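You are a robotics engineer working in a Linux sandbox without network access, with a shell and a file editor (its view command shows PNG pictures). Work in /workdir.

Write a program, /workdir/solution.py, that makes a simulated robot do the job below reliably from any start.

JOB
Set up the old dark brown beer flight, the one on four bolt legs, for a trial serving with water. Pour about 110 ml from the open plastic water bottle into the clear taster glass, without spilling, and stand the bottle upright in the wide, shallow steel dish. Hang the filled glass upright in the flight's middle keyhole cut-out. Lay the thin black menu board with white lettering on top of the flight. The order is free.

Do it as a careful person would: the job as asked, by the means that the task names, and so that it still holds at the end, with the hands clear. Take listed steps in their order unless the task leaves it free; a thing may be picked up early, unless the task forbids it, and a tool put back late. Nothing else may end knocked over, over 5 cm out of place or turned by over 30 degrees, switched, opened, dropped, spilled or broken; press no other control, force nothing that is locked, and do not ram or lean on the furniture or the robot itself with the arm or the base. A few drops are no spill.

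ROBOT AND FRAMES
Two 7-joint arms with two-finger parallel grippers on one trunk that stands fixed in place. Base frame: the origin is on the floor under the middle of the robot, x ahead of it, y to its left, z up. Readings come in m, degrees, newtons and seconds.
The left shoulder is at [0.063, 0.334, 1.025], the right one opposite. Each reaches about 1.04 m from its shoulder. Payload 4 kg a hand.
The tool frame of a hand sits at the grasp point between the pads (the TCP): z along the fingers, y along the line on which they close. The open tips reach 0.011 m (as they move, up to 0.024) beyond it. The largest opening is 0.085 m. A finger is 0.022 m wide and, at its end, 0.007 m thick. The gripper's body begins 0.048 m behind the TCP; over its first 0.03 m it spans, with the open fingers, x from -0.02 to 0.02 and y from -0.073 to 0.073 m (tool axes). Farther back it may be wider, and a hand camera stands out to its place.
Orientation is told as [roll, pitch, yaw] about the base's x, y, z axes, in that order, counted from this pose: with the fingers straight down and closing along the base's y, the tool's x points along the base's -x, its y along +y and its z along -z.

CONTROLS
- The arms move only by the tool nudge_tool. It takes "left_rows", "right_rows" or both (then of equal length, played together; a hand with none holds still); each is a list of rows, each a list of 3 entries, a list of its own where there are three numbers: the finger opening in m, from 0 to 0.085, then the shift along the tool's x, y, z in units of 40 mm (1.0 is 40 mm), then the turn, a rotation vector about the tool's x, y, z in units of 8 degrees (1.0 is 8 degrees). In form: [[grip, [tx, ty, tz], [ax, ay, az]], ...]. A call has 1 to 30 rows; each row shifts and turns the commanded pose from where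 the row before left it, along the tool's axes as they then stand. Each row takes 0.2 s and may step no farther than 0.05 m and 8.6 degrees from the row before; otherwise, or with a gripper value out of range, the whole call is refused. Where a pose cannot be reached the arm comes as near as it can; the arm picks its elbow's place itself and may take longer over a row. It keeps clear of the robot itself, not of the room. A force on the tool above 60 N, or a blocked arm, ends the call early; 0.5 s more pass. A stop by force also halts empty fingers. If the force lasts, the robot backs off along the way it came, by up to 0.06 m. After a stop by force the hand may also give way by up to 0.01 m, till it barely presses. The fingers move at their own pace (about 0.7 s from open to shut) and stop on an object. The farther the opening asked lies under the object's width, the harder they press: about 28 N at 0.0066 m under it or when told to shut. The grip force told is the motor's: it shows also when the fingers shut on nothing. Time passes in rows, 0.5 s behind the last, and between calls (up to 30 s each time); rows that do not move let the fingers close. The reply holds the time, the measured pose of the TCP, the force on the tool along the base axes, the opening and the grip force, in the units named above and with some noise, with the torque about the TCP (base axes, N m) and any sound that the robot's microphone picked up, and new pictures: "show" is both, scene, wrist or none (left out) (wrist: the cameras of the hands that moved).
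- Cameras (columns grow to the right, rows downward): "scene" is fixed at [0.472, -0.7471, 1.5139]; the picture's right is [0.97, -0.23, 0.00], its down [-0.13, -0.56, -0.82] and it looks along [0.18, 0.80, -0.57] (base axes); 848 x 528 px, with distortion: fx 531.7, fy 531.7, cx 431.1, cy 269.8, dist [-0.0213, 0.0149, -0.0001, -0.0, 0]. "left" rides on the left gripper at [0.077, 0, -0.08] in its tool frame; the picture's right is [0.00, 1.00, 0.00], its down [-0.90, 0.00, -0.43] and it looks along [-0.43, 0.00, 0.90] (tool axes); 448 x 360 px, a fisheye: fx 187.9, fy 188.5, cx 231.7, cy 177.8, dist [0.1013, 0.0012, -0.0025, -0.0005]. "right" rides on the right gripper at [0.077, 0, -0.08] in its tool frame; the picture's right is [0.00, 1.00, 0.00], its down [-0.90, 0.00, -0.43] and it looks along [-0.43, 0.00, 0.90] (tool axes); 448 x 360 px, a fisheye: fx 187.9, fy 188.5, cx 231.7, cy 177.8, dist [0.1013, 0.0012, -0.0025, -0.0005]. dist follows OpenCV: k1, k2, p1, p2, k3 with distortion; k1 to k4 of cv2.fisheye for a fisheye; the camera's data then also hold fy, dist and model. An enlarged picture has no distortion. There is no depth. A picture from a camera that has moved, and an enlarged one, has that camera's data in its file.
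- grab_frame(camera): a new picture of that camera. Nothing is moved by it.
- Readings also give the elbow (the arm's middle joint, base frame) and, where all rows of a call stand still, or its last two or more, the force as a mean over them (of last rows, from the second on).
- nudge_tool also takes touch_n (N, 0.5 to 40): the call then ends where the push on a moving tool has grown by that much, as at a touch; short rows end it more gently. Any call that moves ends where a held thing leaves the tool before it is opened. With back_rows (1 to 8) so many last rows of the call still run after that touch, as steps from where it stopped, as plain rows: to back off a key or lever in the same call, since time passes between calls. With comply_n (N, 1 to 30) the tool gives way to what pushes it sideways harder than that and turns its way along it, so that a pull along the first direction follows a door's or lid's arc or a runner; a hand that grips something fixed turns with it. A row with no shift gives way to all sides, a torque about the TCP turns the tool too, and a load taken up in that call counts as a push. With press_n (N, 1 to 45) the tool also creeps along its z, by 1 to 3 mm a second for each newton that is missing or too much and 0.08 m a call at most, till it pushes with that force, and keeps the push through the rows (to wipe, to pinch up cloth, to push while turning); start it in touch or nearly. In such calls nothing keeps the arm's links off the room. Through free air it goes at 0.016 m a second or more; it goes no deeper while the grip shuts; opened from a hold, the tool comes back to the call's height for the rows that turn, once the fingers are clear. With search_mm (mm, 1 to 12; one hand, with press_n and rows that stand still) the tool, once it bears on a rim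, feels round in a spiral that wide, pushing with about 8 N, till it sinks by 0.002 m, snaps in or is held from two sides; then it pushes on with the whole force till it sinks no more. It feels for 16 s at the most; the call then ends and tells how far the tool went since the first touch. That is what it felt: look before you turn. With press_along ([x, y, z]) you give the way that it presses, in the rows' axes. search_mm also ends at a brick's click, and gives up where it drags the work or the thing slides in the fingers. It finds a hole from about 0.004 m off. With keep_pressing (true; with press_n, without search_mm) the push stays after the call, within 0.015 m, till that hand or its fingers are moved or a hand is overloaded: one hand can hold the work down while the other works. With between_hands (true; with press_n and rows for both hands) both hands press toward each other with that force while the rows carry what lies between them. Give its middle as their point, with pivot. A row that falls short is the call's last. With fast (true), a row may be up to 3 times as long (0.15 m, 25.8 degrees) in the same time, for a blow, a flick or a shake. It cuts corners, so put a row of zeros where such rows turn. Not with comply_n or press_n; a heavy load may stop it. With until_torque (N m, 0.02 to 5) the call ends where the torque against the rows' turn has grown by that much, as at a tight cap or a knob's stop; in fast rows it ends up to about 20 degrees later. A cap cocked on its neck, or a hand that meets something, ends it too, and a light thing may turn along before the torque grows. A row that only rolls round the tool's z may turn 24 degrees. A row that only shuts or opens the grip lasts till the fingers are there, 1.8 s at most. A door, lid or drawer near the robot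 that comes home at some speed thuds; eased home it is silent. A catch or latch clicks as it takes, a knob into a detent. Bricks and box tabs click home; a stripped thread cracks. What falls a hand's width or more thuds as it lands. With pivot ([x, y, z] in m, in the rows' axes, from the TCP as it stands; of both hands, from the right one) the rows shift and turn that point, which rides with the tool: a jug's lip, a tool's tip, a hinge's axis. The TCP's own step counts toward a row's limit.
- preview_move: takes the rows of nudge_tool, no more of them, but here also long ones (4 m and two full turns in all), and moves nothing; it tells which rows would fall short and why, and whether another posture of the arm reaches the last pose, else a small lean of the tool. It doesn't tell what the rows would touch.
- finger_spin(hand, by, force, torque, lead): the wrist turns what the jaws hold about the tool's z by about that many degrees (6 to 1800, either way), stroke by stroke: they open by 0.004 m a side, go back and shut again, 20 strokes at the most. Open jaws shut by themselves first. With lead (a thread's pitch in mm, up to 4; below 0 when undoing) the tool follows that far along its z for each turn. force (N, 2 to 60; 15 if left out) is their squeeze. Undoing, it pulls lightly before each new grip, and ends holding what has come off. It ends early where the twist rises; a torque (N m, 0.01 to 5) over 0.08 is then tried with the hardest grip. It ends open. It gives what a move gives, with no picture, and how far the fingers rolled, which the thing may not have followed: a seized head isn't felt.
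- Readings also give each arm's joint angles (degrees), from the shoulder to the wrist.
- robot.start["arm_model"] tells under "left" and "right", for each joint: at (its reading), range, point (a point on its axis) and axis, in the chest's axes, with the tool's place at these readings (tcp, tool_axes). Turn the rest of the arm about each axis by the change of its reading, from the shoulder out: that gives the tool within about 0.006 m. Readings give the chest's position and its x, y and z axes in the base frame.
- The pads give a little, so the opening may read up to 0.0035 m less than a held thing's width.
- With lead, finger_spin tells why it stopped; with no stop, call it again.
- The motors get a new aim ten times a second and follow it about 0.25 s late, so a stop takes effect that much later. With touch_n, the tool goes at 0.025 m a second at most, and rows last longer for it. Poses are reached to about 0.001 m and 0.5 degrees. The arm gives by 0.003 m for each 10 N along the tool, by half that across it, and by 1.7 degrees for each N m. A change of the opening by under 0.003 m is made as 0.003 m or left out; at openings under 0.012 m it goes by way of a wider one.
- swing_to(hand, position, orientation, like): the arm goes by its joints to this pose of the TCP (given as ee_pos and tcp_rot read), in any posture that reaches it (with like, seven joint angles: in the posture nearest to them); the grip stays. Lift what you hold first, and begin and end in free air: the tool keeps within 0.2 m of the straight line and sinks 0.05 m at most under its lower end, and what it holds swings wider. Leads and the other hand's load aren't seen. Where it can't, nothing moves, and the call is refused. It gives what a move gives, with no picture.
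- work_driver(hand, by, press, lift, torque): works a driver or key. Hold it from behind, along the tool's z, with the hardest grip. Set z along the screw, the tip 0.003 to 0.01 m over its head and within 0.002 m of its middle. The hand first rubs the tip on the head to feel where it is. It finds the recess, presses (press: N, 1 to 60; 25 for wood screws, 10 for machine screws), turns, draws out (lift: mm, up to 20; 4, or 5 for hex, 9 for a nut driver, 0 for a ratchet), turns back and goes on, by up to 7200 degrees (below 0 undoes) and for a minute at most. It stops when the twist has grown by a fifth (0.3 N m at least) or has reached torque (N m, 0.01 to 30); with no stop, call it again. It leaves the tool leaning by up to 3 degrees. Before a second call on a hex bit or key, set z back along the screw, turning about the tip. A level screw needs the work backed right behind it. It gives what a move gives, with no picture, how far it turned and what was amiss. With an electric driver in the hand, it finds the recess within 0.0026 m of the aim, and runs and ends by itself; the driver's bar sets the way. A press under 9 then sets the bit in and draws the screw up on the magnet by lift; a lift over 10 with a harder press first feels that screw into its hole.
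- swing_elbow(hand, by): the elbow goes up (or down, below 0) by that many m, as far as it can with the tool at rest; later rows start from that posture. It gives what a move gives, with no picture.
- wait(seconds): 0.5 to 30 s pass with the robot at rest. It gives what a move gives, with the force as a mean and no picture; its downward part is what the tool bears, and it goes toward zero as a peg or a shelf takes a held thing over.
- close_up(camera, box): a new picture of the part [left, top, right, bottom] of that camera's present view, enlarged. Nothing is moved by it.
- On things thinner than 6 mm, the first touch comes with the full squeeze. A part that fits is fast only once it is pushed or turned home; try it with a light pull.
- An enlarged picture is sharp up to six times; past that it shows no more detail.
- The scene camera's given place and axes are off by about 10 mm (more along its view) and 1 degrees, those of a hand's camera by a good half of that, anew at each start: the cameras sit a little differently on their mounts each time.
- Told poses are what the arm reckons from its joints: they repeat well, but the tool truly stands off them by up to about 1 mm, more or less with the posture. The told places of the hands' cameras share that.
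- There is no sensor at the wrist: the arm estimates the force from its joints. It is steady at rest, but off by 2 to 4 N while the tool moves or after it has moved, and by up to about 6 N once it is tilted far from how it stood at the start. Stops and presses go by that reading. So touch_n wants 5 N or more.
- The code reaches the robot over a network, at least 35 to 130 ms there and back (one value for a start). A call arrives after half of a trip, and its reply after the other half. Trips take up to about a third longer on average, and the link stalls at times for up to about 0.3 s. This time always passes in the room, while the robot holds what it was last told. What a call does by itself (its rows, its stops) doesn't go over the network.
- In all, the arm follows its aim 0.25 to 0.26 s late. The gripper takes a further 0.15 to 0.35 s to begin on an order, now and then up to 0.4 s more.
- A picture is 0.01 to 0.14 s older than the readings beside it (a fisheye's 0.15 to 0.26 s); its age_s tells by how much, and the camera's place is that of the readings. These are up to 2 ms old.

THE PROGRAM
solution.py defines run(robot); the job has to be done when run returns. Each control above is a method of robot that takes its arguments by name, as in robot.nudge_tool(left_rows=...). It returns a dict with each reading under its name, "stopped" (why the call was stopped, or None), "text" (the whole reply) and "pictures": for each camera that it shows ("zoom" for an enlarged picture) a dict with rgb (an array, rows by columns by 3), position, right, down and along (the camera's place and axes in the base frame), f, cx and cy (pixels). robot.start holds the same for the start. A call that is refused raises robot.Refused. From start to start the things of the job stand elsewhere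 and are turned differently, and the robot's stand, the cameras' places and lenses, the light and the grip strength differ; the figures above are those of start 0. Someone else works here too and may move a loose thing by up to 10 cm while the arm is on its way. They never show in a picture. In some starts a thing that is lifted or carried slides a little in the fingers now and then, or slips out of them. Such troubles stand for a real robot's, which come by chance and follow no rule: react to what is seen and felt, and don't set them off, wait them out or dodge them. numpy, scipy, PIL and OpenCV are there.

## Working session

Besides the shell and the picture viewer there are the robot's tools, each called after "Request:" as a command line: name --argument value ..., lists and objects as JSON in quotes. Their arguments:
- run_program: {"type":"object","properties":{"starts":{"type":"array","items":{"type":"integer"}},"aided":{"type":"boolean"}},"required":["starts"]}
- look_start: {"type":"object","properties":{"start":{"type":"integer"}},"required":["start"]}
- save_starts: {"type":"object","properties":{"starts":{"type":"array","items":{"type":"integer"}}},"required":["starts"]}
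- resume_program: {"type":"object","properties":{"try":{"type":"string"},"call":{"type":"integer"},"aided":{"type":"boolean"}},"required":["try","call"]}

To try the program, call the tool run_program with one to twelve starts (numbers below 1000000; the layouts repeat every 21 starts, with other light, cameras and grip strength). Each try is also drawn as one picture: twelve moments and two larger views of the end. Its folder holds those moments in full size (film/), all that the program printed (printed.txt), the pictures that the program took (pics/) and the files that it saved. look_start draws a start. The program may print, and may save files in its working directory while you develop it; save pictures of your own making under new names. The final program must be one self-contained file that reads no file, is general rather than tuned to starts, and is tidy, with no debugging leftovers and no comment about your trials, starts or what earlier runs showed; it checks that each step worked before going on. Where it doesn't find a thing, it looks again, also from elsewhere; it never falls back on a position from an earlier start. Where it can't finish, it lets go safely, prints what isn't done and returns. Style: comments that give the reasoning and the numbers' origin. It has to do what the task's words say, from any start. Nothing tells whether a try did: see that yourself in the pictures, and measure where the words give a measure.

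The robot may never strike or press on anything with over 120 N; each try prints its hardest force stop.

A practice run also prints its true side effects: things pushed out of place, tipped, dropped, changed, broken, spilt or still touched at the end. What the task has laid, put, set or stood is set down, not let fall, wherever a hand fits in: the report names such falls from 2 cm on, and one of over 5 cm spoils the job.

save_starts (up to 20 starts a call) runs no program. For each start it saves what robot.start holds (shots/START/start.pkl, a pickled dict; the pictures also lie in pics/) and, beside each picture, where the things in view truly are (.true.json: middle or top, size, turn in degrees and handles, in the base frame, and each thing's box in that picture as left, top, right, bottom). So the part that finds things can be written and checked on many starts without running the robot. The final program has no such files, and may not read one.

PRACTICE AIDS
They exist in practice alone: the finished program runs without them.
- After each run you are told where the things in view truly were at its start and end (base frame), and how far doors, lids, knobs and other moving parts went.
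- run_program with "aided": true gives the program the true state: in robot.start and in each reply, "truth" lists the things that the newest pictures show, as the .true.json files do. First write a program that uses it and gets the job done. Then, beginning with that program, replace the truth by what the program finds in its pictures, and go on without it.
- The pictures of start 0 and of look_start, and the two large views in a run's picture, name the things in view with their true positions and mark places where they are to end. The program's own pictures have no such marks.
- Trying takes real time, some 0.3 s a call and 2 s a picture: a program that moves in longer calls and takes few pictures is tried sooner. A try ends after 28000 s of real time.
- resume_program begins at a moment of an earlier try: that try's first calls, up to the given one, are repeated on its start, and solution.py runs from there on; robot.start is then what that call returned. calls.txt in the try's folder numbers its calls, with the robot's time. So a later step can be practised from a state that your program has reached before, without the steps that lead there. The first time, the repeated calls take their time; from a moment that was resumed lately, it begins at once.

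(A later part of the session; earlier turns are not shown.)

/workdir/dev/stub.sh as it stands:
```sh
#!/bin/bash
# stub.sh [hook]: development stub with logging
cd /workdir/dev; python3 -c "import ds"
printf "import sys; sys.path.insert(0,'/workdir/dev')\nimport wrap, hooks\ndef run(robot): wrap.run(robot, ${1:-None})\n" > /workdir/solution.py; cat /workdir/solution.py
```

```bash
cd /workdir; dev/stub.sh hooks.topple_glass; cat dev/wrap.py | head -50
```

```text
import sys; sys.path.insert(0,'/workdir/dev')
import wrap, hooks
def run(robot): wrap.run(robot, hooks.topple_glass)
# development wrapper: logs notes, saves views, compares with the truth
import sys,pickle,traceback,time
import numpy as np, cv2
import main
from main import *
NAMES={'water bottle':'bottle','taster glass':'glass','steel parts dish':'dish','menu board':'menu board','old beer flight':'flight'}
def run(robot,hook=None):
    log=open('log.txt','w'); job=Job(robot); n=[0]; truth={}; calls=[0]
    np.set_printoptions(precision=4,suppress=True,linewidth=170)
    pickle.dump(robot.start,open('start.pkl','wb'))
    def note(text,**d):
        if d.get('views'):
            n[0]+=1; th=d['thing']
            pickle.dump(dict(text=text,thing=th.name,pose=d['pose'],tool=d.get('tool'),grip=d.get('grip'),truth=job.readings.get('truth'),at={k.name:v for k,v in job.at.items()},bench=job.bench,
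               views=[dict(rgb=v.rgb,f=v.f,cx=v.centre[0],cy=v.centre[1],position=place(v.told),right=v.told[:3,0],down=v.told[:3,1],along=v.told[:3,2],mount=v.mount.copy()) for v in d['views']] if len(d['views'])<6 or th is FLIGHT else None),open('n%03d.pkl'%n[0],'wb'))
            text='[%d] '%n[0]+text
            if d['pose'] is not None and not text.split('] ')[1].startswith('t '):
                text+=' pos %s'%place(d['pose']).round(4)
                for t in job.readings.get('truth') or []:
                    if NAMES.get(t['name'])==th.name:
                        text+=' err %s tilt %s'%(((apply(d['pose'],np.array([[0,0,t['size'][2]/2 if th is not FLIGHT else .099]]))[0]-t['centre'])*1000).round(1),t['tilt'])
        log.write('c%d %.1f %s\n'%(calls[0],job.readings['t'],text)); log.flush()
    main.note=note
    oc=Arm.call
    def call(self,control,**a):
        calls[0]+=1; r=oc(self,control,**a)
        if r.get('stopped'): note('STOPPED %s: %s'%(control,r['stopped']))
        if 'sound' in r.get('text','').lower() or 'heard' in r.get('text','').lower(): note('SOUND '+r['text'][-200:])
        return r
    Arm.call=call
    og=Job.check_grip
    def cg(self,arm,w=None):
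        for t in job.readings.get('truth') or []:
            if NAMES.get(t['name'])==arm.thing.name and w is None: note('grip check width %.4f'%arm.width)
        return og(self,arm,w)
    Job.check_grip=cg
    import builtins
    def pr(*a): note(' '.join(map(str,a))); builtins.print(*a)
    main.print=pr
    if hook: hook(job)
    else: job.run()
    note('end cpu %.0f'%time.process_time())
```

Request:
run_program --starts '[146,3,8,17]' --aided true

```text
start 146: the program ran to its end; ended at 379 s after 175 calls; force stops 0; side effects: none; picture: runs/049_start146/film.png
truly, at the start (base frame, m): water bottle middle [0.772, -0.143, 0.966], turned -166.0 degrees; taster glass middle [0.632, -0.044, 0.913], turned -133.0 degrees; steel parts dish middle [0.467, -0.157, 0.881], turned -37.0 degrees; old beer flight second keyhole top [0.752, 0.1, 0.906], turned -90.0 degrees; menu board middle [0.55, 0.18, 0.881], turned -90.0 degrees; old beer flight middle [0.783, 0.1, 0.959], turned -90.0 degrees; cherry offcut middle [0.55, 0.18, 0.87], turned -90.0 degrees
truly, at the end (base frame, m): water bottle middle [0.772, -0.143, 0.966], turned -166.0 degrees; taster glass middle [0.741, 0.088, 0.96], turned -98.0 degrees; steel parts dish middle [0.467, -0.157, 0.881], turned -37.0 degrees; old beer flight second keyhole top [0.742, 0.089, 0.906], turned -83.0 degrees; menu board middle [0.55, 0.18, 0.881], turned -90.0 degrees; old beer flight middle [0.772, 0.092, 0.959], turned -83.0 degrees; grimy carriage bolt middle [0.701, 0.22, 0.917], turned -83.0 degrees; grimy carriage bolt middle [0.816, 0.231, 0.917], turned -83.0 degrees; small-headed carriage bolt middle [0.731, -0.046, 0.917], turned -83.0 degrees; cherry offcut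 middle [0.55, 0.18, 0.87], turned -90.0 degrees; grimy carriage bolt middle [0.845, -0.025, 0.917], turned -83.0 degrees; first toolbox latch middle [0.956, 0.162, 0.958], turned to -0.0 degrees (shut 0.0, open 80.0); lid middle [0.5, -0.43, 0.866], turned -90.0 degrees; second toolbox latch middle [0.956, -0.072, 0.958], turned to -0.0 degrees (shut 0.0, open 80.0); toolbox handle middle [1.052, 0.045, 1.021], turned to -0.0 degrees (shut 0.0, open 90.0); sandpaper strip middle [0.913, -0.042, 0.86], its own corners [[0.907, 0.019, 0.86], [0.88, -0.093, 0.86], [0.918, -0.102, 0.861], [0.946, 0.009, 0.86]], 100% lying open
truly, parts that move: first toolbox latch turns from 0 (shut) to 80 (open) degrees: -0 at the start, -0 to -0 on the way, -0 at the end; second toolbox latch turns from 0 (shut) to 80 (open) degrees: -0 at the start, -0 to -0 on the way, -0 at the end; toolbox handle turns from 0 (shut) to 90 (open) degrees: -0 at the start, -0 to -0 on the way, -0 at the end; top tool drawer slides from 0 (shut) to 360 (open) mm: 0 at the start, 0 to 0 on the way, 0 at the end; toolbox lid turns from 0 (shut) to 100 (open) degrees: -0 at the start, -0 to -0 on the way, -0 at the end
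Trouble while trying to hang the glass: hook.
Trouble while trying to hang the glass: the left arm stopped: it fell short by 0.221 m and 0 degrees.
Trouble while trying to hang the glass: the glass still lies on its side.
Trouble while trying to hang the glass: the glass still lies on its side.
Done, with 0 ml in the glass.

start 3: the program ran to its end; ended at 607 s after 270 calls; force stops 0; side effects: glass tipped; picture: runs/049_start3/film.png
truly, at the start (base frame, m): water bottle middle [0.693, -0.116, 0.966], turned 135.0 degrees; taster glass middle [0.562, -0.024, 0.913], turned 34.0 degrees; steel parts dish middle [0.466, -0.237, 0.881], turned 27.0 degrees; old beer flight second keyhole top [0.752, 0.1, 0.906], turned -90.0 degrees; menu board middle [0.55, 0.18, 0.881], turned -90.0 degrees; old beer flight middle [0.783, 0.1, 0.959], turned -90.0 degrees; cherry offcut middle [0.55, 0.18, 0.87], turned -90.0 degrees; work light button middle [0.66, 0.418, 1.153], slid to -0.0 (shut 0.0, open 0.002)
truly, at the end (base frame, m): 
truly, parts that move: work light button slides from 0 (shut) to 2 (open) mm: -0 at the start, -0 to -0 on the way, -0 at the end; first toolbox latch turns from 0 (shut) to 80 (open) degrees: -0 at the start, -0 to -0 on the way, -0 at the end; second toolbox latch turns from 0 (shut) to 80 (open) degrees: -0 at the start, -0 to -0 on the way, -0 at the end; top tool drawer slides from 0 (shut) to 360 (open) mm: 0 at the start, 0 to 0 on the way, 0 at the end; computer power button slides from 0 (shut) to 2 (open) mm: -0 at the start, -0 to -0 on the way, -0 at the end; middle tool drawer slides from 0 (shut) to 360 (open) mm: 0 at the start, 0 to 0 on the way, 0 at the end
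Trouble while trying to hang the glass: the glass is no longer where it was.
Trouble while trying to hang the glass: hook.
Trouble while trying to hang the glass: the left arm stopped: it fell short by 0.015 m and 2 degrees.
Trouble while trying to hang the glass: the left arm stopped: it fell short by 0.012 m and 1 degrees.
Trouble while trying to hang the glass: the left arm stopped: stopped in row 3 (left hand): the held thing left the tool; the commanded pose is now the measured one.
Trouble while trying to hang the glass: the glass is no longer where it was.
Trouble while trying to hang the glass: the glass does not show from any side.
Trouble while trying to hang the glass: there is no clear way to reach the glass.
Trouble while trying to hang the glass: there is no clear way to reach the glass.
Trouble while trying to hang the glass: there is no clear way to reach the glass.
Trouble while trying to hang the glass: there is no clear way to reach the glass.
Trouble while trying to hang the glass: there is no clear way to reach the glass.
Trouble while trying to hang the glass: there is no clear way to reach the glass.
Trouble while trying to hang the glass: there is no clear way to reach the glass.
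Trouble while trying to hang the glass: there is no clear way to reach the glass.
Trouble while trying to hang the glass: there is no clear way to reach the glass.
Trouble while trying to hang the glass: there is no clear way to reach the glass.
Trouble while trying to hang the glass: there is no clear way to reach the glass.
Trouble while trying to hang the glass: there is no clear way to reach the glass.
Trouble while trying to hang the glass: there is no clear way to reach the glass.
Trouble while trying to hang the glass: there is no clear way to reach the glass.
Trouble while trying to hang the glass: there is no clear way to reach the glass.
Trouble while trying to hang the glass: there is no clear way to reach the glass.
Trouble while trying to hang the glass: there is no clear way to reach the glass.
Not done: hang the glass; pour the water; stand the bottle in the dish.

start 8: the program ran to its end; ended at 267 s after 129 calls; force stops 0; side effects: none; picture: runs/049_start8/film.png
truly, at the start (base frame, m): water bottle middle [0.802, -0.058, 0.966], turned 57.0 degrees; taster glass middle [0.523, 0.046, 0.913], turned 142.0 degrees; steel parts dish middle [0.611, -0.124, 0.881], turned 20.0 degrees; old beer flight second keyhole top [0.802, 0.15, 0.906], turned -90.0 degrees; menu board middle [0.6, 0.23, 0.881], turned -90.0 degrees; old beer flight middle [0.833, 0.15, 0.959], turned -90.0 degrees; cherry offcut middle [0.6, 0.23, 0.87], turned -90.0 degrees; lid middle [0.55, -0.38, 0.866], turned -90.0 degrees
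truly, at the end (base frame, m): water bottle middle [0.802, -0.058, 0.966], turned 57.0 degrees; taster glass middle [0.802, 0.149, 0.963], turned 118.0 degrees; steel parts dish middle [0.611, -0.124, 0.881], turned 20.0 degrees; old beer flight second keyhole top [0.802, 0.15, 0.906], turned -90.0 degrees; menu board middle [0.6, 0.23, 0.881], turned -90.0 degrees; old beer flight middle [0.833, 0.15, 0.959], turned -90.0 degrees; small-headed carriage bolt middle [0.775, 0.017, 0.917], turned -90.0 degrees; grimy carriage bolt middle [0.777, 0.284, 0.917], turned -90.0 degrees; grimy carriage bolt middle [0.891, 0.025, 0.917], turned -90.0 degrees; grimy carriage bolt middle [0.893, 0.283, 0.917], turned -90.0 degrees; cherry offcut middle [0.6, 0.23, 0.87], turned -90.0 degrees; first toolbox latch middle [1.006, 0.211, 0.958], turned to -0.0 degrees (shut 0.0, open 80.0); lid middle [0.55, -0.38, 0.866], turned -90.0 degrees; second toolbox latch middle [1.006, -0.022, 0.958], turned to -0.0 degrees (shut 0.0, open 80.0); sandpaper strip middle [0.963, 0.008, 0.86], its own corners [[0.957, 0.069, 0.86], [0.93, -0.043, 0.86], [0.968, -0.052, 0.861], [0.996, 0.059, 0.86]], 100% lying open; thin walnut strip middle [0.993, 0.045, 0.863], turned -91.0 degrees
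truly, parts that move: first toolbox latch turns from 0 (shut) to 80 (open) degrees: -0 at the start, -0 to -0 on the way, -0 at the end; second toolbox latch turns from 0 (shut) to 80 (open) degrees: -0 at the start, -0 to -0 on the way, -0 at the end; top tool drawer slides from 0 (shut) to 360 (open) mm: 0 at the start, 0 to 0 on the way, 0 at the end; toolbox lid turns from 0 (shut) to 100 (open) degrees: -0 at the start, -0 to -0 on the way, -0 at the end; toolbox handle turns from 0 (shut) to 90 (open) degrees: -0 at the start, -0 to -0 on the way, -0 at the end
Trouble while trying to hang the glass: hook.
Trouble while trying to hang the glass: the glass is no longer where it was.
Done, with 0 ml in the glass.

start 17: the program ran to its end; ended at 308 s after 147 calls; force stops 0; side effects: none; picture: runs/049_start17/film.png
truly, at the start (base frame, m): water bottle middle [0.716, -0.13, 0.966], turned -4.0 degrees; taster glass middle [0.416, -0.051, 0.913], turned 132.0 degrees; steel parts dish middle [0.448, -0.22, 0.881], turned 48.0 degrees; old beer flight second keyhole top [0.702, 0.1, 0.906], turned -90.0 degrees; menu board middle [0.5, 0.18, 0.881], turned -90.0 degrees; old beer flight middle [0.733, 0.1, 0.959], turned -90.0 degrees; cherry offcut middle [0.5, 0.18, 0.87], turned -90.0 degrees; grimy carriage bolt middle [0.677, 0.234, 0.917], turned -90.0 degrees; small-headed carriage bolt middle [0.675, -0.033, 0.917], turned -90.0 degrees; lid middle [0.45, -0.43, 0.866], turned -90.0 degrees
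truly, at the end (base frame, m): water bottle middle [0.716, -0.13, 0.966], turned -4.0 degrees; taster glass middle [0.702, 0.1, 0.962], turned 84.0 degrees; steel parts dish middle [0.448, -0.22, 0.881], turned 48.0 degrees; old beer flight second keyhole top [0.702, 0.1, 0.906], turned -90.0 degrees; menu board middle [0.5, 0.18, 0.881], turned -90.0 degrees; old beer flight middle [0.733, 0.1, 0.959], turned -90.0 degrees; grimy carriage bolt middle [0.678, 0.235, 0.917], turned -90.0 degrees; grimy carriage bolt middle [0.793, 0.233, 0.917], turned -90.0 degrees; small-headed carriage bolt middle [0.675, -0.033, 0.917], turned -90.0 degrees; first toolbox latch middle [0.906, 0.162, 0.958], turned to -0.0 degrees (shut 0.0, open 80.0); grimy carriage bolt middle [0.792, -0.025, 0.917], turned -90.0 degrees; cherry offcut middle [0.5, 0.18, 0.87], turned -90.0 degrees; lid middle [0.45, -0.43, 0.866], turned -90.0 degrees; toolbox handle middle [1.002, 0.045, 1.021], turned to -0.0 degrees (shut 0.0, open 90.0); second toolbox latch middle [0.906, -0.072, 0.958], turned to -0.0 degrees (shut 0.0, open 80.0); oak flight board middle [0.73, -0.4, 0.975], turned -90.0 degrees
truly, parts that move: work light button slides from 0 (shut) to 2 (open) mm: -0 at the start, -0 to -0 on the way, -0 at the end; first toolbox latch turns from 0 (shut) to 80 (open) degrees: -0 at the start, -0 to -0 on the way, -0 at the end; toolbox handle turns from 0 (shut) to 90 (open) degrees: -0 at the start, -0 to -0 on the way, -0 at the end; second toolbox latch turns from 0 (shut) to 80 (open) degrees: -0 at the start, -0 to -0 on the way, -0 at the end; top tool drawer slides from 0 (shut) to 360 (open) mm: 0 at the start, 0 to 0 on the way, 0 at the end
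Trouble while trying to hang the glass: the glass is no longer where it was.
Trouble while trying to hang the glass: hook.
Done, with 0 ml in the glass.
```

```bash
cd /workdir; cp dev/cand_v5.py solution.py; cut -c1-200 runs/049_start146/log.txt | sed -n 1,200p
```

```text
c5 13.1 swing left 6 off [16.  4.  0. -6.  3.  5.  2.]
c6 23.4 swing right 6 off [ 8.  4. -7. -6.  3.  5.  1.]
c28 47.4 calibrated 1300 pairs 0.819
c28 47.4 bench 0.8596
c28 47.4 [1] detect flight at 0.860: 0.83 / 0.48 pos [0.784  0.099  0.8596] err [ 1.  -1.  -0.4] tilt 0
c28 47.4 [2] detect dish at 0.860: 0.99 / 0.00 pos [ 0.467  -0.158   0.8596] err [ 0.  -1.  -0.4] tilt 0
c28 47.4 [3] detect bottle at 0.860: 0.68 / 0.10 pos [ 0.7734 -0.144   0.8596] err [ 1.4 -1.   0.1] tilt 0
c28 47.4 [4] detect menu board at 0.880: 2.03 / 1.56 pos [0.5516 0.1794 0.8796] err [ 1.6 -0.6 -0.4] tilt 0
c28 47.4 [5] detect glass at 0.860: 0.59 / 0.23 pos [ 0.633  -0.0436  0.8596] err [ 1.   0.4 -0.9] tilt 0
c28 47.4 park the hand: 18 of 18, cost 0.4
c29 81.0 swing right 6 off [-0. -0. -0.  0. -0. -0.  1.]
c29 81.0 reach the glass: 72 of 120, cost 1.1
c29 81.0 grip az -10 pitch 35 joints [ 54.  12.  -0.  95.  56.  43. -76.]
c30 86.4 swing left 6 off [-2.  0. -2. -0.  0.  1.  0.]
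c33 89.3 [6] detect glass at 0.860: 1.01 / 0.22 pos [ 0.631  -0.0456  0.8596] err [-1.  -1.6 -0.9] tilt 0
c33 89.3 again glass 1.01 moved 2.8 lift 0.0
c36 91.8 [7] detect glass at 0.860: 0.63 / 0.15 pos [ 0.6314 -0.045   0.8596] err [-0.6 -1.  -0.9] tilt 0
c36 91.8 again glass 0.67 moved 0.7 lift 1.0
c38 95.9 width 0.0648 force 27.9
c39 97.7 grip check width 0.0648
c42 108.1 HOOK toppled toward -21
c42 108.1 Trouble while trying to hang the glass: hook.
c43 109.3 withdraw blocked
c43 109.3 withdraw blocked
c43 109.3 withdraw the hand: 36 of 36, cost -24.0
c43 109.3 withdraw back 0.12 inward 0.00 aside 0.00
c44 110.6 Trouble while trying to hang the glass: the left arm stopped: it fell short by 0.221 m and 0 degrees.
c44 110.6 withdraw the hand: 1 of 36, cost 25.6
c44 110.6 withdraw back 0.00 inward 0.14 aside 0.15
c45 114.0 look for the glass: 57 of 117, cost 0.4
c46 117.0 swing left 6 off [-0.  0. -0. -0. -0.  0.  0.]
c49 118.1 look for the glass: 57 of 117, cost 1.1
c50 122.4 swing left 6 off [-5.  0. -4. -0. -1. -1.  1.]
c53 123.5 look for the glass: 57 of 117, cost 1.2
c54 130.4 swing left 6 off [ 1. -0.  1.  0.  0.  0. -0.]
c57 131.5 [8] detect glass at 0.881: 0.69 / 0.28 pos [ 0.6145 -0.0888  0.8805] err [-0.7 -2.1 -0.3] tilt 83
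c57 131.5 reach the glass: 45 of 300, cost 15.6
c57 131.5 grip az -7 pitch 54 joints [ 49.  30.  -0.  54.  25.  70. -45.]
c58 138.8 swing left 2 off [-2.  0. -3. -0.  1.  1. -1.]
c59 141.8 swing left 4 off [ 1. -0.  1.  0. -1. -1.  1.]
c60 145.0 swing left 6 off [-1.  0. -1. -0.  1.  0. -1.]
c63 148.1 [9] detect glass at 0.881: 0.62 / 0.33 pos [ 0.6153 -0.0874  0.8805] err [-0.1 -1.7 -0.3] tilt 83
c63 148.1 again glass 0.62 moved 1.7 lift -0.0
c66 150.6 [10] detect glass at 0.881: 0.68 / 0.52 pos [ 0.6157 -0.0877  0.8805] err [ 0.4 -1.7 -0.3] tilt 83
c66 150.6 again glass 0.68 moved 0.5 lift -0.0
c68 154.8 width 0.0540 force 27.5
c69 156.6 grip check width 0.0540
c69 156.6 put the glass down: 24 of 1521, cost 24.2
c69 156.6 put spot 12 level 0.07 swerve 0.00 az -90 lean 83
c72 169.8 STOPPED nudge_tool: stopped in row 15 (left hand): the force on the tool changed by as much as was asked; the commanded pose now lies on the row's line, as far along as the tool got
c72 169.8 down: aim 0.0008 real 0.0008 force [-1.5, -0.2, 0.5]
c72 169.8 grip check width 0.0540
c74 173.5 Trouble while trying to hang the glass: the glass still lies on its side.
c74 173.5 withdraw the hand: 36 of 36, cost 0.4
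c74 173.5 withdraw back 0.04 inward 0.00 aside 0.00
c75 176.2 reach the glass: 36 of 300, cost 15.4
c75 176.2 grip az -90 pitch 46 joints [ 16.  39.  -0.  43. -42.  85.  73.]
c76 181.3 swing left 6 off [-1.  0. -1. -0.  1.  0. -0.]
c79 184.4 [11] detect glass at 0.881: 0.73 / 0.52 pos [ 0.6105 -0.087   0.8805] err [ 0.3 -0.1 -0.3] tilt 83
c79 184.4 again glass 0.73 moved 5.3 lift 0.0
c82 186.9 [12] detect glass at 0.881: 0.79 / 0.39 pos [ 0.6102 -0.0866  0.8805] err [ 0.4  0.3 -0.3] tilt 83
c82 186.9 again glass 0.79 moved 0.5 lift -0.0
c84 191.3 width 0.0548 force 27.4
c85 193.1 grip check width 0.0548
c85 193.1 put the glass down: 29 of 1521, cost 26.3
c85 193.1 put spot 26 level 0.07 swerve 0.00 az -90 lean 83
c88 202.1 STOPPED nudge_tool: stopped in row 15 (left hand): the force on the tool changed by as much as was asked; the commanded pose now lies on the row's line, as far along as the tool got
c88 202.1 down: aim 0.0001 real 0.0001 force [-0.1, -0.6, 0.6]
c88 202.1 grip check width 0.0548
c90 205.5 Trouble while trying to hang the glass: the glass still lies on its side.
c90 205.5 withdraw the hand: 33 of 36, cost 0.4
c90 205.5 withdraw back 0.08 inward 0.00 aside 0.00
c91 208.2 park the hand: 12 of 18, cost 0.5
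c93 215.2 swing left 6 off [-1. -0. -0.  0. -1. -0.  0.]
c100 224.0 swing left 6 off [  3.  -4. -16.   1.   2.   6.  -2.]
c101 227.4 swing right 6 off [  1.  -4. -17.   0.   2.   6.  -2.]
c123 251.5 calibrated 1416 pairs 0.665
c123 251.5 bench 0.8597
c123 251.5 [13] detect flight at 0.860: 0.86 / 0.53 pos [0.7735 0.0917 0.8597] err [ 1.5 -0.3 -0.3] tilt 0
c123 251.5 [14] detect dish at 0.860: 1.18 / 0.00 pos [ 0.4676 -0.158   0.8597] err [ 0.6 -1.  -0.3] tilt 0
c123 251.5 [15] detect bottle at 0.860: 0.88 / 0.12 pos [ 0.7736 -0.1444  0.8597] err [ 1.6 -1.4  0.2] tilt 0
c123 251.5 [16] detect menu board at 0.880: 2.17 / 1.47 pos [0.5516 0.1796 0.8797] err [ 1.6 -0.4 -0.3] tilt 0
c123 251.5 [17] detect glass at 0.881: 0.78 / 0.52 pos [ 0.611  -0.0074  0.8806] err [ 1.4 -0.5 -0.3] tilt 83
c123 251.5 park the hand: 18 of 18, cost 0.3
c125 285.2 swing right 6 off [-0. -0. -0.  0.  0. -0. -0.]
c125 285.2 reach the glass: 67 of 300, cost 8.7
c125 285.2 grip az 18 pitch 75 joints [47. 26. -0. 52. 14. 95. 42.]
c126 291.1 swing left 6 off [-1. -0. -2.  0.  1. -0. -0.]
c129 294.5 [18] detect glass at 0.881: 0.88 / 0.55 pos [ 0.611  -0.0086  0.8806] err [ 0.4 -1.7 -0.3] tilt 83
c129 294.5 again glass 0.88 moved 1.2 lift -0.0
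c132 297.0 [19] detect glass at 0.881: 1.09 / 0.48 pos [ 0.6098 -0.0085  0.8806] err [-0.1 -1.6 -0.3] tilt 83
c132 297.0 again glass 1.09 moved 1.3 lift -0.0
c134 301.1 width 0.0622 force 27.1
c135 302.9 grip check width 0.0622
c135 302.9 put the glass down: 67 of 1521, cost 2.5
c135 302.9 put spot 3 level 0.14 swerve 0.00 az -75 lean 0
c139 318.4 STOPPED nudge_tool: stopped in row 15 (left hand): the force on the tool changed by as much as was asked; the commanded pose now lies on the row's line, as far along as the tool got
c139 318.4 down: aim 0.0009 real 0.0009 force [0.1, -0.3, 0.9]
c139 318.4 grip check width 0.0622
c141 322.0 withdraw the hand: 35 of 36, cost 0.0
c141 322.0 withdraw back 0.00 inward 0.07 aside 0.00
c142 324.7 reach the glass: 80 of 120, cost 1.2
c142 324.7 grip az -60 pitch 25 joints [ -0.  10.  -0. 106. -77.  53. 105.]
c143 327.4 swing left 2 off [-0.  0. -0.  0.  0. -0.  0.]
c144 329.4 swing left 4 off [-0.  0. -0.  0. -0. -0.  0.]
c145 331.3 swing left 6 off [-1.  0. -1. -1.  1.  0. -1.]
c148 334.2 [20] detect glass at 0.860: 1.16 / 0.00 pos [ 0.6093 -0.0085  0.8597] err [-0.7  0.5 -0.8] tilt 0
c148 334.2 again glass 1.16 moved 0.7 lift 0.0
c151 336.8 [21] detect glass at 0.860: 1.07 / 0.00 pos [ 0.6099 -0.0089  0.8597] err [-0.1  0.1 -0.8] tilt 0
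c151 336.8 again glass 1.10 moved 0.4 lift 1.0
c153 340.8 width 0.0644 force 27.3
c154 342.6 grip check width 0.0644
c154 342.6 put the glass down: 50 of 117, cost 2.2
c154 342.6 put spot 4 level 0.14 swerve 0.00 az -33 lean 0
c155 348.2 watch the flight: 30 of 117, cost 0.1
c155 348.2 watch the flight: 30 of 117, cost 4.4
c155 348.2 route cost 0.0; watch az 40 pitch 45 at [ 0.64 -0.02  1.17] cost 0.7
c156 351.3 swing right 6 off [-1.  0. -2. -0.  1.  0. -0.]
c159 353.2 [22] detect flight at 0.860: 0.50 / 0.42 pos [0.7735 0.0917 0.8597] err [ 1.5 -0.3 -0.3] tilt 0
c159 353.2 again flight 0.50 moved 0.1 lift -0.0
c162 355.9 glass score 0.60
c162 355.9 [23] in hand glass shift [ 0.7 -0.   1.1] turn 2.0 width 0.0644 pos [0.7412 0.0897 0.9994] err [-1.1  0.5 -0.2] tilt 0
c166 361.5 glass score 0.63
c166 361.5 [24] in hand glass shift [ 0.3  0.1 -0.7] turn 0.2 width 0.0644 pos [0.7415 0.0892 0.9251] err [-1.4  0.  -0.4] tilt 2
c168 366.1 down: aim -0.0020 real 0.0001 force [-3.6, -1.2, 2.6]
c168 366.1 grip check width 0.0644
c172 371.5 [25] detect glass at 0.909: 0.58 / 0.00 pos [0.7405 0.0897 0.9087] err [-0.5  1.7  1.2] tilt 2
c172 371.5 again glass 0.69 moved 0.1 lift -2.0
c172 371.5 park the hand: 18 of 18, cost 0.3
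c174 376.6 swing right 6 off [ 0. -0.  0.  0.  0. -0. -0.]
c174 376.6 withdraw the hand: 30 of 36, cost 0.0
c174 376.6 withdraw back 0.00 inward 0.00 aside 0.00
c175 378.7 Done, with 0 ml in the glass.
c175 378.7 end cpu 218
```

```bash
cd /workdir; cut -c1-200 runs/049_start3/log.txt | sed -n 1,130p
```

```text
c5 12.6 swing left 6 off [14.  4. -2. -7.  3.  5.  1.]
c6 23.1 swing right 6 off [11.  4. -5. -7.  3.  5.  1.]
c28 45.8 calibrated 1518 pairs 0.779
c28 45.8 bench 0.8610
c28 45.8 [1] detect flight at 0.861: 0.81 / 0.46 pos [0.7816 0.1004 0.861 ] err [-1.4  0.4  1. ] tilt 0
c28 45.8 [2] detect dish at 0.861: 1.02 / 0.57 pos [ 0.4654 -0.2364  0.861 ] err [-0.6  0.6  1. ] tilt 0
c28 45.8 [3] detect bottle at 0.861: 0.60 / 0.22 pos [ 0.6928 -0.1156  0.861 ] err [-0.2  0.4  1.5] tilt 0
c28 45.8 [4] detect menu board at 0.881: 1.88 / 1.61 pos [0.55   0.1804 0.881 ] err [0.  0.4 1. ] tilt 0
c28 45.8 [5] detect glass at 0.861: 0.47 / 0.24 pos [ 0.5614 -0.024   0.861 ] err [-0.6  0.   0.5] tilt 0
c28 45.8 park the hand: 18 of 18, cost 0.4
c29 79.3 swing right 6 off [-0.  0. -0. -0.  0.  0. -0.]
c29 79.3 reach the glass: 89 of 120, cost 1.2
c29 79.3 grip az -20 pitch 35 joints [ 52.  -1.  -1. 109.  53.  34. -69.]
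c30 85.1 swing left 6 off [-13.   0. -13.  -0.  -1.  -0.   1.]
c33 88.1 [6] detect glass at 0.861: 1.00 / 0.00 pos [ 0.562  -0.0234  0.861 ] err [0.  0.6 0.5] tilt 0
c33 88.1 again glass 1.06 moved 0.8 lift 1.0
c36 90.5 [7] detect glass at 0.861: 0.17 / 0.14 pos [ 0.5669 -0.0392  0.861 ] err [-46.1 -47.2   0.5] tilt 0
c36 90.5 again glass 0.18 moved 16.8 lift 1.0
c36 90.5 Trouble while trying to hang the glass: the glass is no longer where it was.
c36 90.5 withdraw the hand: 35 of 36, cost 0.0
c36 90.5 withdraw back 0.04 inward 0.00 aside 0.00
c37 93.2 look for the glass: 62 of 117, cost 0.4
c38 96.5 swing left 6 off [-2. -0. -3.  0.  1. -0. -1.]
c41 97.5 look for the glass: 62 of 117, cost 1.4
c42 101.3 swing left 2 off [-1. -0. -2.  0.  1. -0. -1.]
c43 104.6 swing left 4 off [-1.  0. -2. -0.  1. -0. -1.]
c44 107.8 swing left 6 off [-3.  0. -4. -0.  1. -1. -1.]
c47 108.9 look for the glass: 62 of 117, cost 2.6
c48 112.4 swing left 6 off [ 2.  0.  1. -0.  1. -1. -1.]
c51 113.5 [8] detect glass at 0.861: 0.64 / 0.29 pos [0.6133 0.008  0.861 ] err [ 0.3 -0.   0.5] tilt 0
c51 113.5 reach the glass: 83 of 120, cost 0.9
c51 113.5 grip az -60 pitch 35 joints [  2.  10.  -0.  96. -59.  54.  86.]
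c52 119.6 swing left 6 off [ 1. -0.  1. -0.  0. -0. -0.]
c55 122.5 [9] detect glass at 0.861: 1.00 / 0.00 pos [0.6133 0.0086 0.861 ] err [0.3 0.6 0.5] tilt 0
c55 122.5 again glass 1.00 moved 0.6 lift 0.0
c58 125.1 [10] detect glass at 0.861: 0.89 / 0.00 pos [0.6137 0.008  0.861 ] err [ 0.7 -0.   0.5] tilt 0
c58 125.1 again glass 0.89 moved 0.7 lift 0.0
c60 129.1 width 0.0647 force 39.7
c61 130.9 grip check width 0.0647
c64 140.1 HOOK toppled toward -52
c64 140.1 Trouble while trying to hang the glass: hook.
c65 141.2 withdraw the hand: 14 of 36, cost 2.2
c65 141.2 withdraw back 0.08 inward 0.14 aside 0.00
c66 144.4 look for the glass: 61 of 117, cost 0.4
c67 150.0 swing left 6 off [ 1. -0.  1.  0. -1. -0.  1.]
c70 151.0 look for the glass: 61 of 117, cost 1.2
c71 154.2 swing left 6 off [-6.  0. -6. -0.  1.  0. -1.]
c74 155.2 look for the glass: 61 of 117, cost 1.9
c75 159.1 swing left 2 off [ 1.  0.  1. -0. -1.  0.  1.]
c76 162.3 swing left 4 off [ 3. -0.  3.  0. -1. -0.  1.]
c77 165.5 swing left 6 off [ 5. -0.  6.  0. -0. -1.  0.]
c80 166.6 [11] detect glass at 0.882: 0.48 / 0.40 pos [0.6254 0.0128 0.8819] err [-1.7  3.   1.1] tilt 84
c80 166.6 reach the glass: 18 of 300, cost 21.5
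c80 166.6 grip az -46 pitch 54 joints [ 21.  19.  -0.  71. -17.  58.  30.]
c81 173.5 swing left 2 off [-3.  0. -4. -0.  1.  1. -1.]
c82 176.5 swing left 4 off [ 0. -0.  0.  0.  0. -0. -0.]
c83 179.4 swing left 6 off [-1. -0. -1. -0.  1. -0. -1.]
c86 182.6 [12] detect glass at 0.882: 0.70 / 0.30 pos [0.6282 0.0121 0.8819] err [-1.3  0.1  1.1] tilt 84
c86 182.6 again glass 0.70 moved 2.9 lift 0.0
c89 184.9 [13] detect glass at 0.882: 0.63 / 0.43 pos [0.6285 0.0119 0.8819] err [-1.1 -0.1  1.1] tilt 84
c89 184.9 again glass 0.63 moved 0.4 lift -0.0
c91 189.0 width 0.0542 force 39.9
c92 190.7 grip check width 0.0542
c92 190.7 put the glass down: 25 of 1521, cost 29.0
c92 190.7 put spot 54 level 0.25 swerve 0.00 az -90 lean 83
c95 203.3 Trouble while trying to hang the glass: the left arm stopped: it fell short by 0.015 m and 2 degrees.
c95 203.3 put the glass down: 25 of 1521, cost 23.6
c95 203.3 put spot 54 level 0.07 swerve 0.00 az -90 lean 83
c97 208.1 Trouble while trying to hang the glass: the left arm stopped: it fell short by 0.012 m and 1 degrees.
c97 208.1 put the glass down: 25 of 1521, cost 23.6
c97 208.1 put spot 54 level 0.14 swerve 0.00 az -90 lean 83
c99 215.8 STOPPED nudge_tool: stopped in row 3 (left hand): the held thing left the tool; the commanded pose is now the measured one
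c99 215.8 Trouble while trying to hang the glass: the left arm stopped: stopped in row 3 (left hand): the held thing left the tool; the commanded pose is now the measured one.
c100 218.2 withdraw the hand: 18 of 36, cost 0.8
c100 218.2 withdraw back 0.08 inward 0.07 aside 0.00
c101 221.2 look for the glass: 65 of 117, cost 1.1
c102 223.9 swing left 6 off [-3. -0. -3.  0. -0. -0.  0.]
c105 224.9 look for the glass: 65 of 117, cost 2.0
c106 228.8 swing left 2 off [-1.  0. -1. -0. -0. -0.  0.]
c107 232.1 swing left 4 off [-2.  0. -3. -0.  1.  0. -1.]
c108 235.5 swing left 6 off [ 1. -0.  1.  0. -1. -0.  1.]
c111 236.6 look for the glass: 65 of 117, cost 2.4
c112 240.8 swing left 6 off [-5. -0. -2. -0. -1. -3.  1.]
c115 241.8 [14] detect glass at 0.861: 0.37 / 0.32 pos [0.547  0.0948 0.861 ]
c115 241.8 look for the glass: 65 of 117, cost 3.9
c116 248.4 swing left 6 off [-1.  0. -2. -0.  1.  1. -1.]
c119 249.5 [15] detect glass at 0.861: 0.37 / 0.28 pos [0.547  0.0948 0.861 ]
c119 249.5 look for the glass: 65 of 117, cost 7.2
c120 255.9 swing left 6 off [-0.  0. -0. -0.  0.  0.  0.]
c123 256.9 [16] detect glass at 0.861: 0.44 / 0.27 pos [0.548  0.0944 0.861 ]
c123 256.9 reach the glass: 83 of 120, cost 0.9
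c123 256.9 grip az 40 pitch 25 joints [  69.   31.    0.   74.   61.  100. -112.]
c124 264.8 swing left 6 off [ 0.  0.  1. -0. -1. -0.  0.]
c127 267.5 [17] detect glass at 0.861: 0.25 / 0.20 pos [0.5484 0.0954 0.861 ]
c127 267.5 again glass 0.26 moved 1.8 lift -1.0
c127 267.5 Trouble while trying to hang the glass: the glass is no longer where it was.
c127 267.5 withdraw the hand: 36 of 36, cost 0.0
c127 267.5 withdraw back 0.04 inward 0.00 aside 0.00
c128 270.0 look for the glass: 67 of 117, cost 0.4
c129 273.6 swing left 2 off [-1.  0. -2. -0.  1.  0. -1.]
c130 276.7 swing left 4 off [-3.  0. -3. -0.  1.  0. -1.]
c131 279.8 swing left 6 off [ 2. -0.  2.  0. -0. -0.  0.]
c134 280.9 look for the glass: 67 of 117, cost 1.3
c135 288.9 swing left 6 off [ 1. -0.  2.  0. -1. -1.  0.]
c138 289.9 look for the glass: 67 of 117, cost 2.7
c139 294.0 swing left 6 off [ 2.  0.  1. -0.  1.  1. -1.]
c142 295.1 [18] detect glass at 0.882: 0.34 / 0.29 pos [0.5516 0.1901 0.8819]
c142 295.1 look for the glass: 67 of 117, cost 2.3
c143 302.2 swing left 2 off [-0.  0. -1.  0.  0. -0.  0.]
c144 305.8 swing left 4 off [ 4. -0.  3.  0.  0. -0. -1.]
c145 309.4 swing left 6 off [ 1.  0.  1. -0.  0.  0. -0.]
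c148 310.4 [19] detect glass at 0.861: 0.24 / 0.18 pos [0.5454 0.097  0.861 ]
c148 310.4 look for the glass: 67 of 117, cost 6.5
c149 317.2 swing left 2 off [-7.  0. -7. -0. -0. -0.  0.]
c150 319.4 swing left 4 off [-15.   0. -15.  -0.   0.  -0.   0.]
c151 321.6 swing left 6 off [-2.  0. -2. -0. -0.  0.  0.]
c154 322.7 [20] detect glass at 0.861: 0.27 / 0.21 pos [0.545 0.097 0.861]
c154 322.7 [21] detect glass at 0.882: 0.49 / 0.40 pos [0.8793 0.3709 0.8819]
c154 322.7 Trouble while trying to hang the glass: the glass does not show from any side.
c154 322.7 look for the glass: 17 of 117, cost 1.8
c155 355.6 swing left 2 off [-2.  0. -2.  0.  0. -0. -0.]
c156 358.4 swing left 4 off [ 0. -0.  1.  0. -0. -0.  0.]
c157 361.2 swing left 6 off [-1. -0. -1.  0.  0.  0. -0.]
c160 362.3 look for the glass: 17 of 117, cost 3.0
c161 363.7 swing left 6 off [-1. -0. -1.  0.  0.  0. -0.]
c164 364.7 look for the glass: 17 of 117, cost 3.0
c165 367.9 swing left 6 off [ 0.  0.  0. -0. -0.  0.  0.]
c168 369.0 [22] detect glass at 0.882: 0.56 / 0.43 pos [0.9735 0.5579 0.8819]
c168 369.0 reach the glass: 0 of 300, cost inf
c168 369.0 Trouble while trying to hang the glass: there is no clear way to reach the glass.
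```

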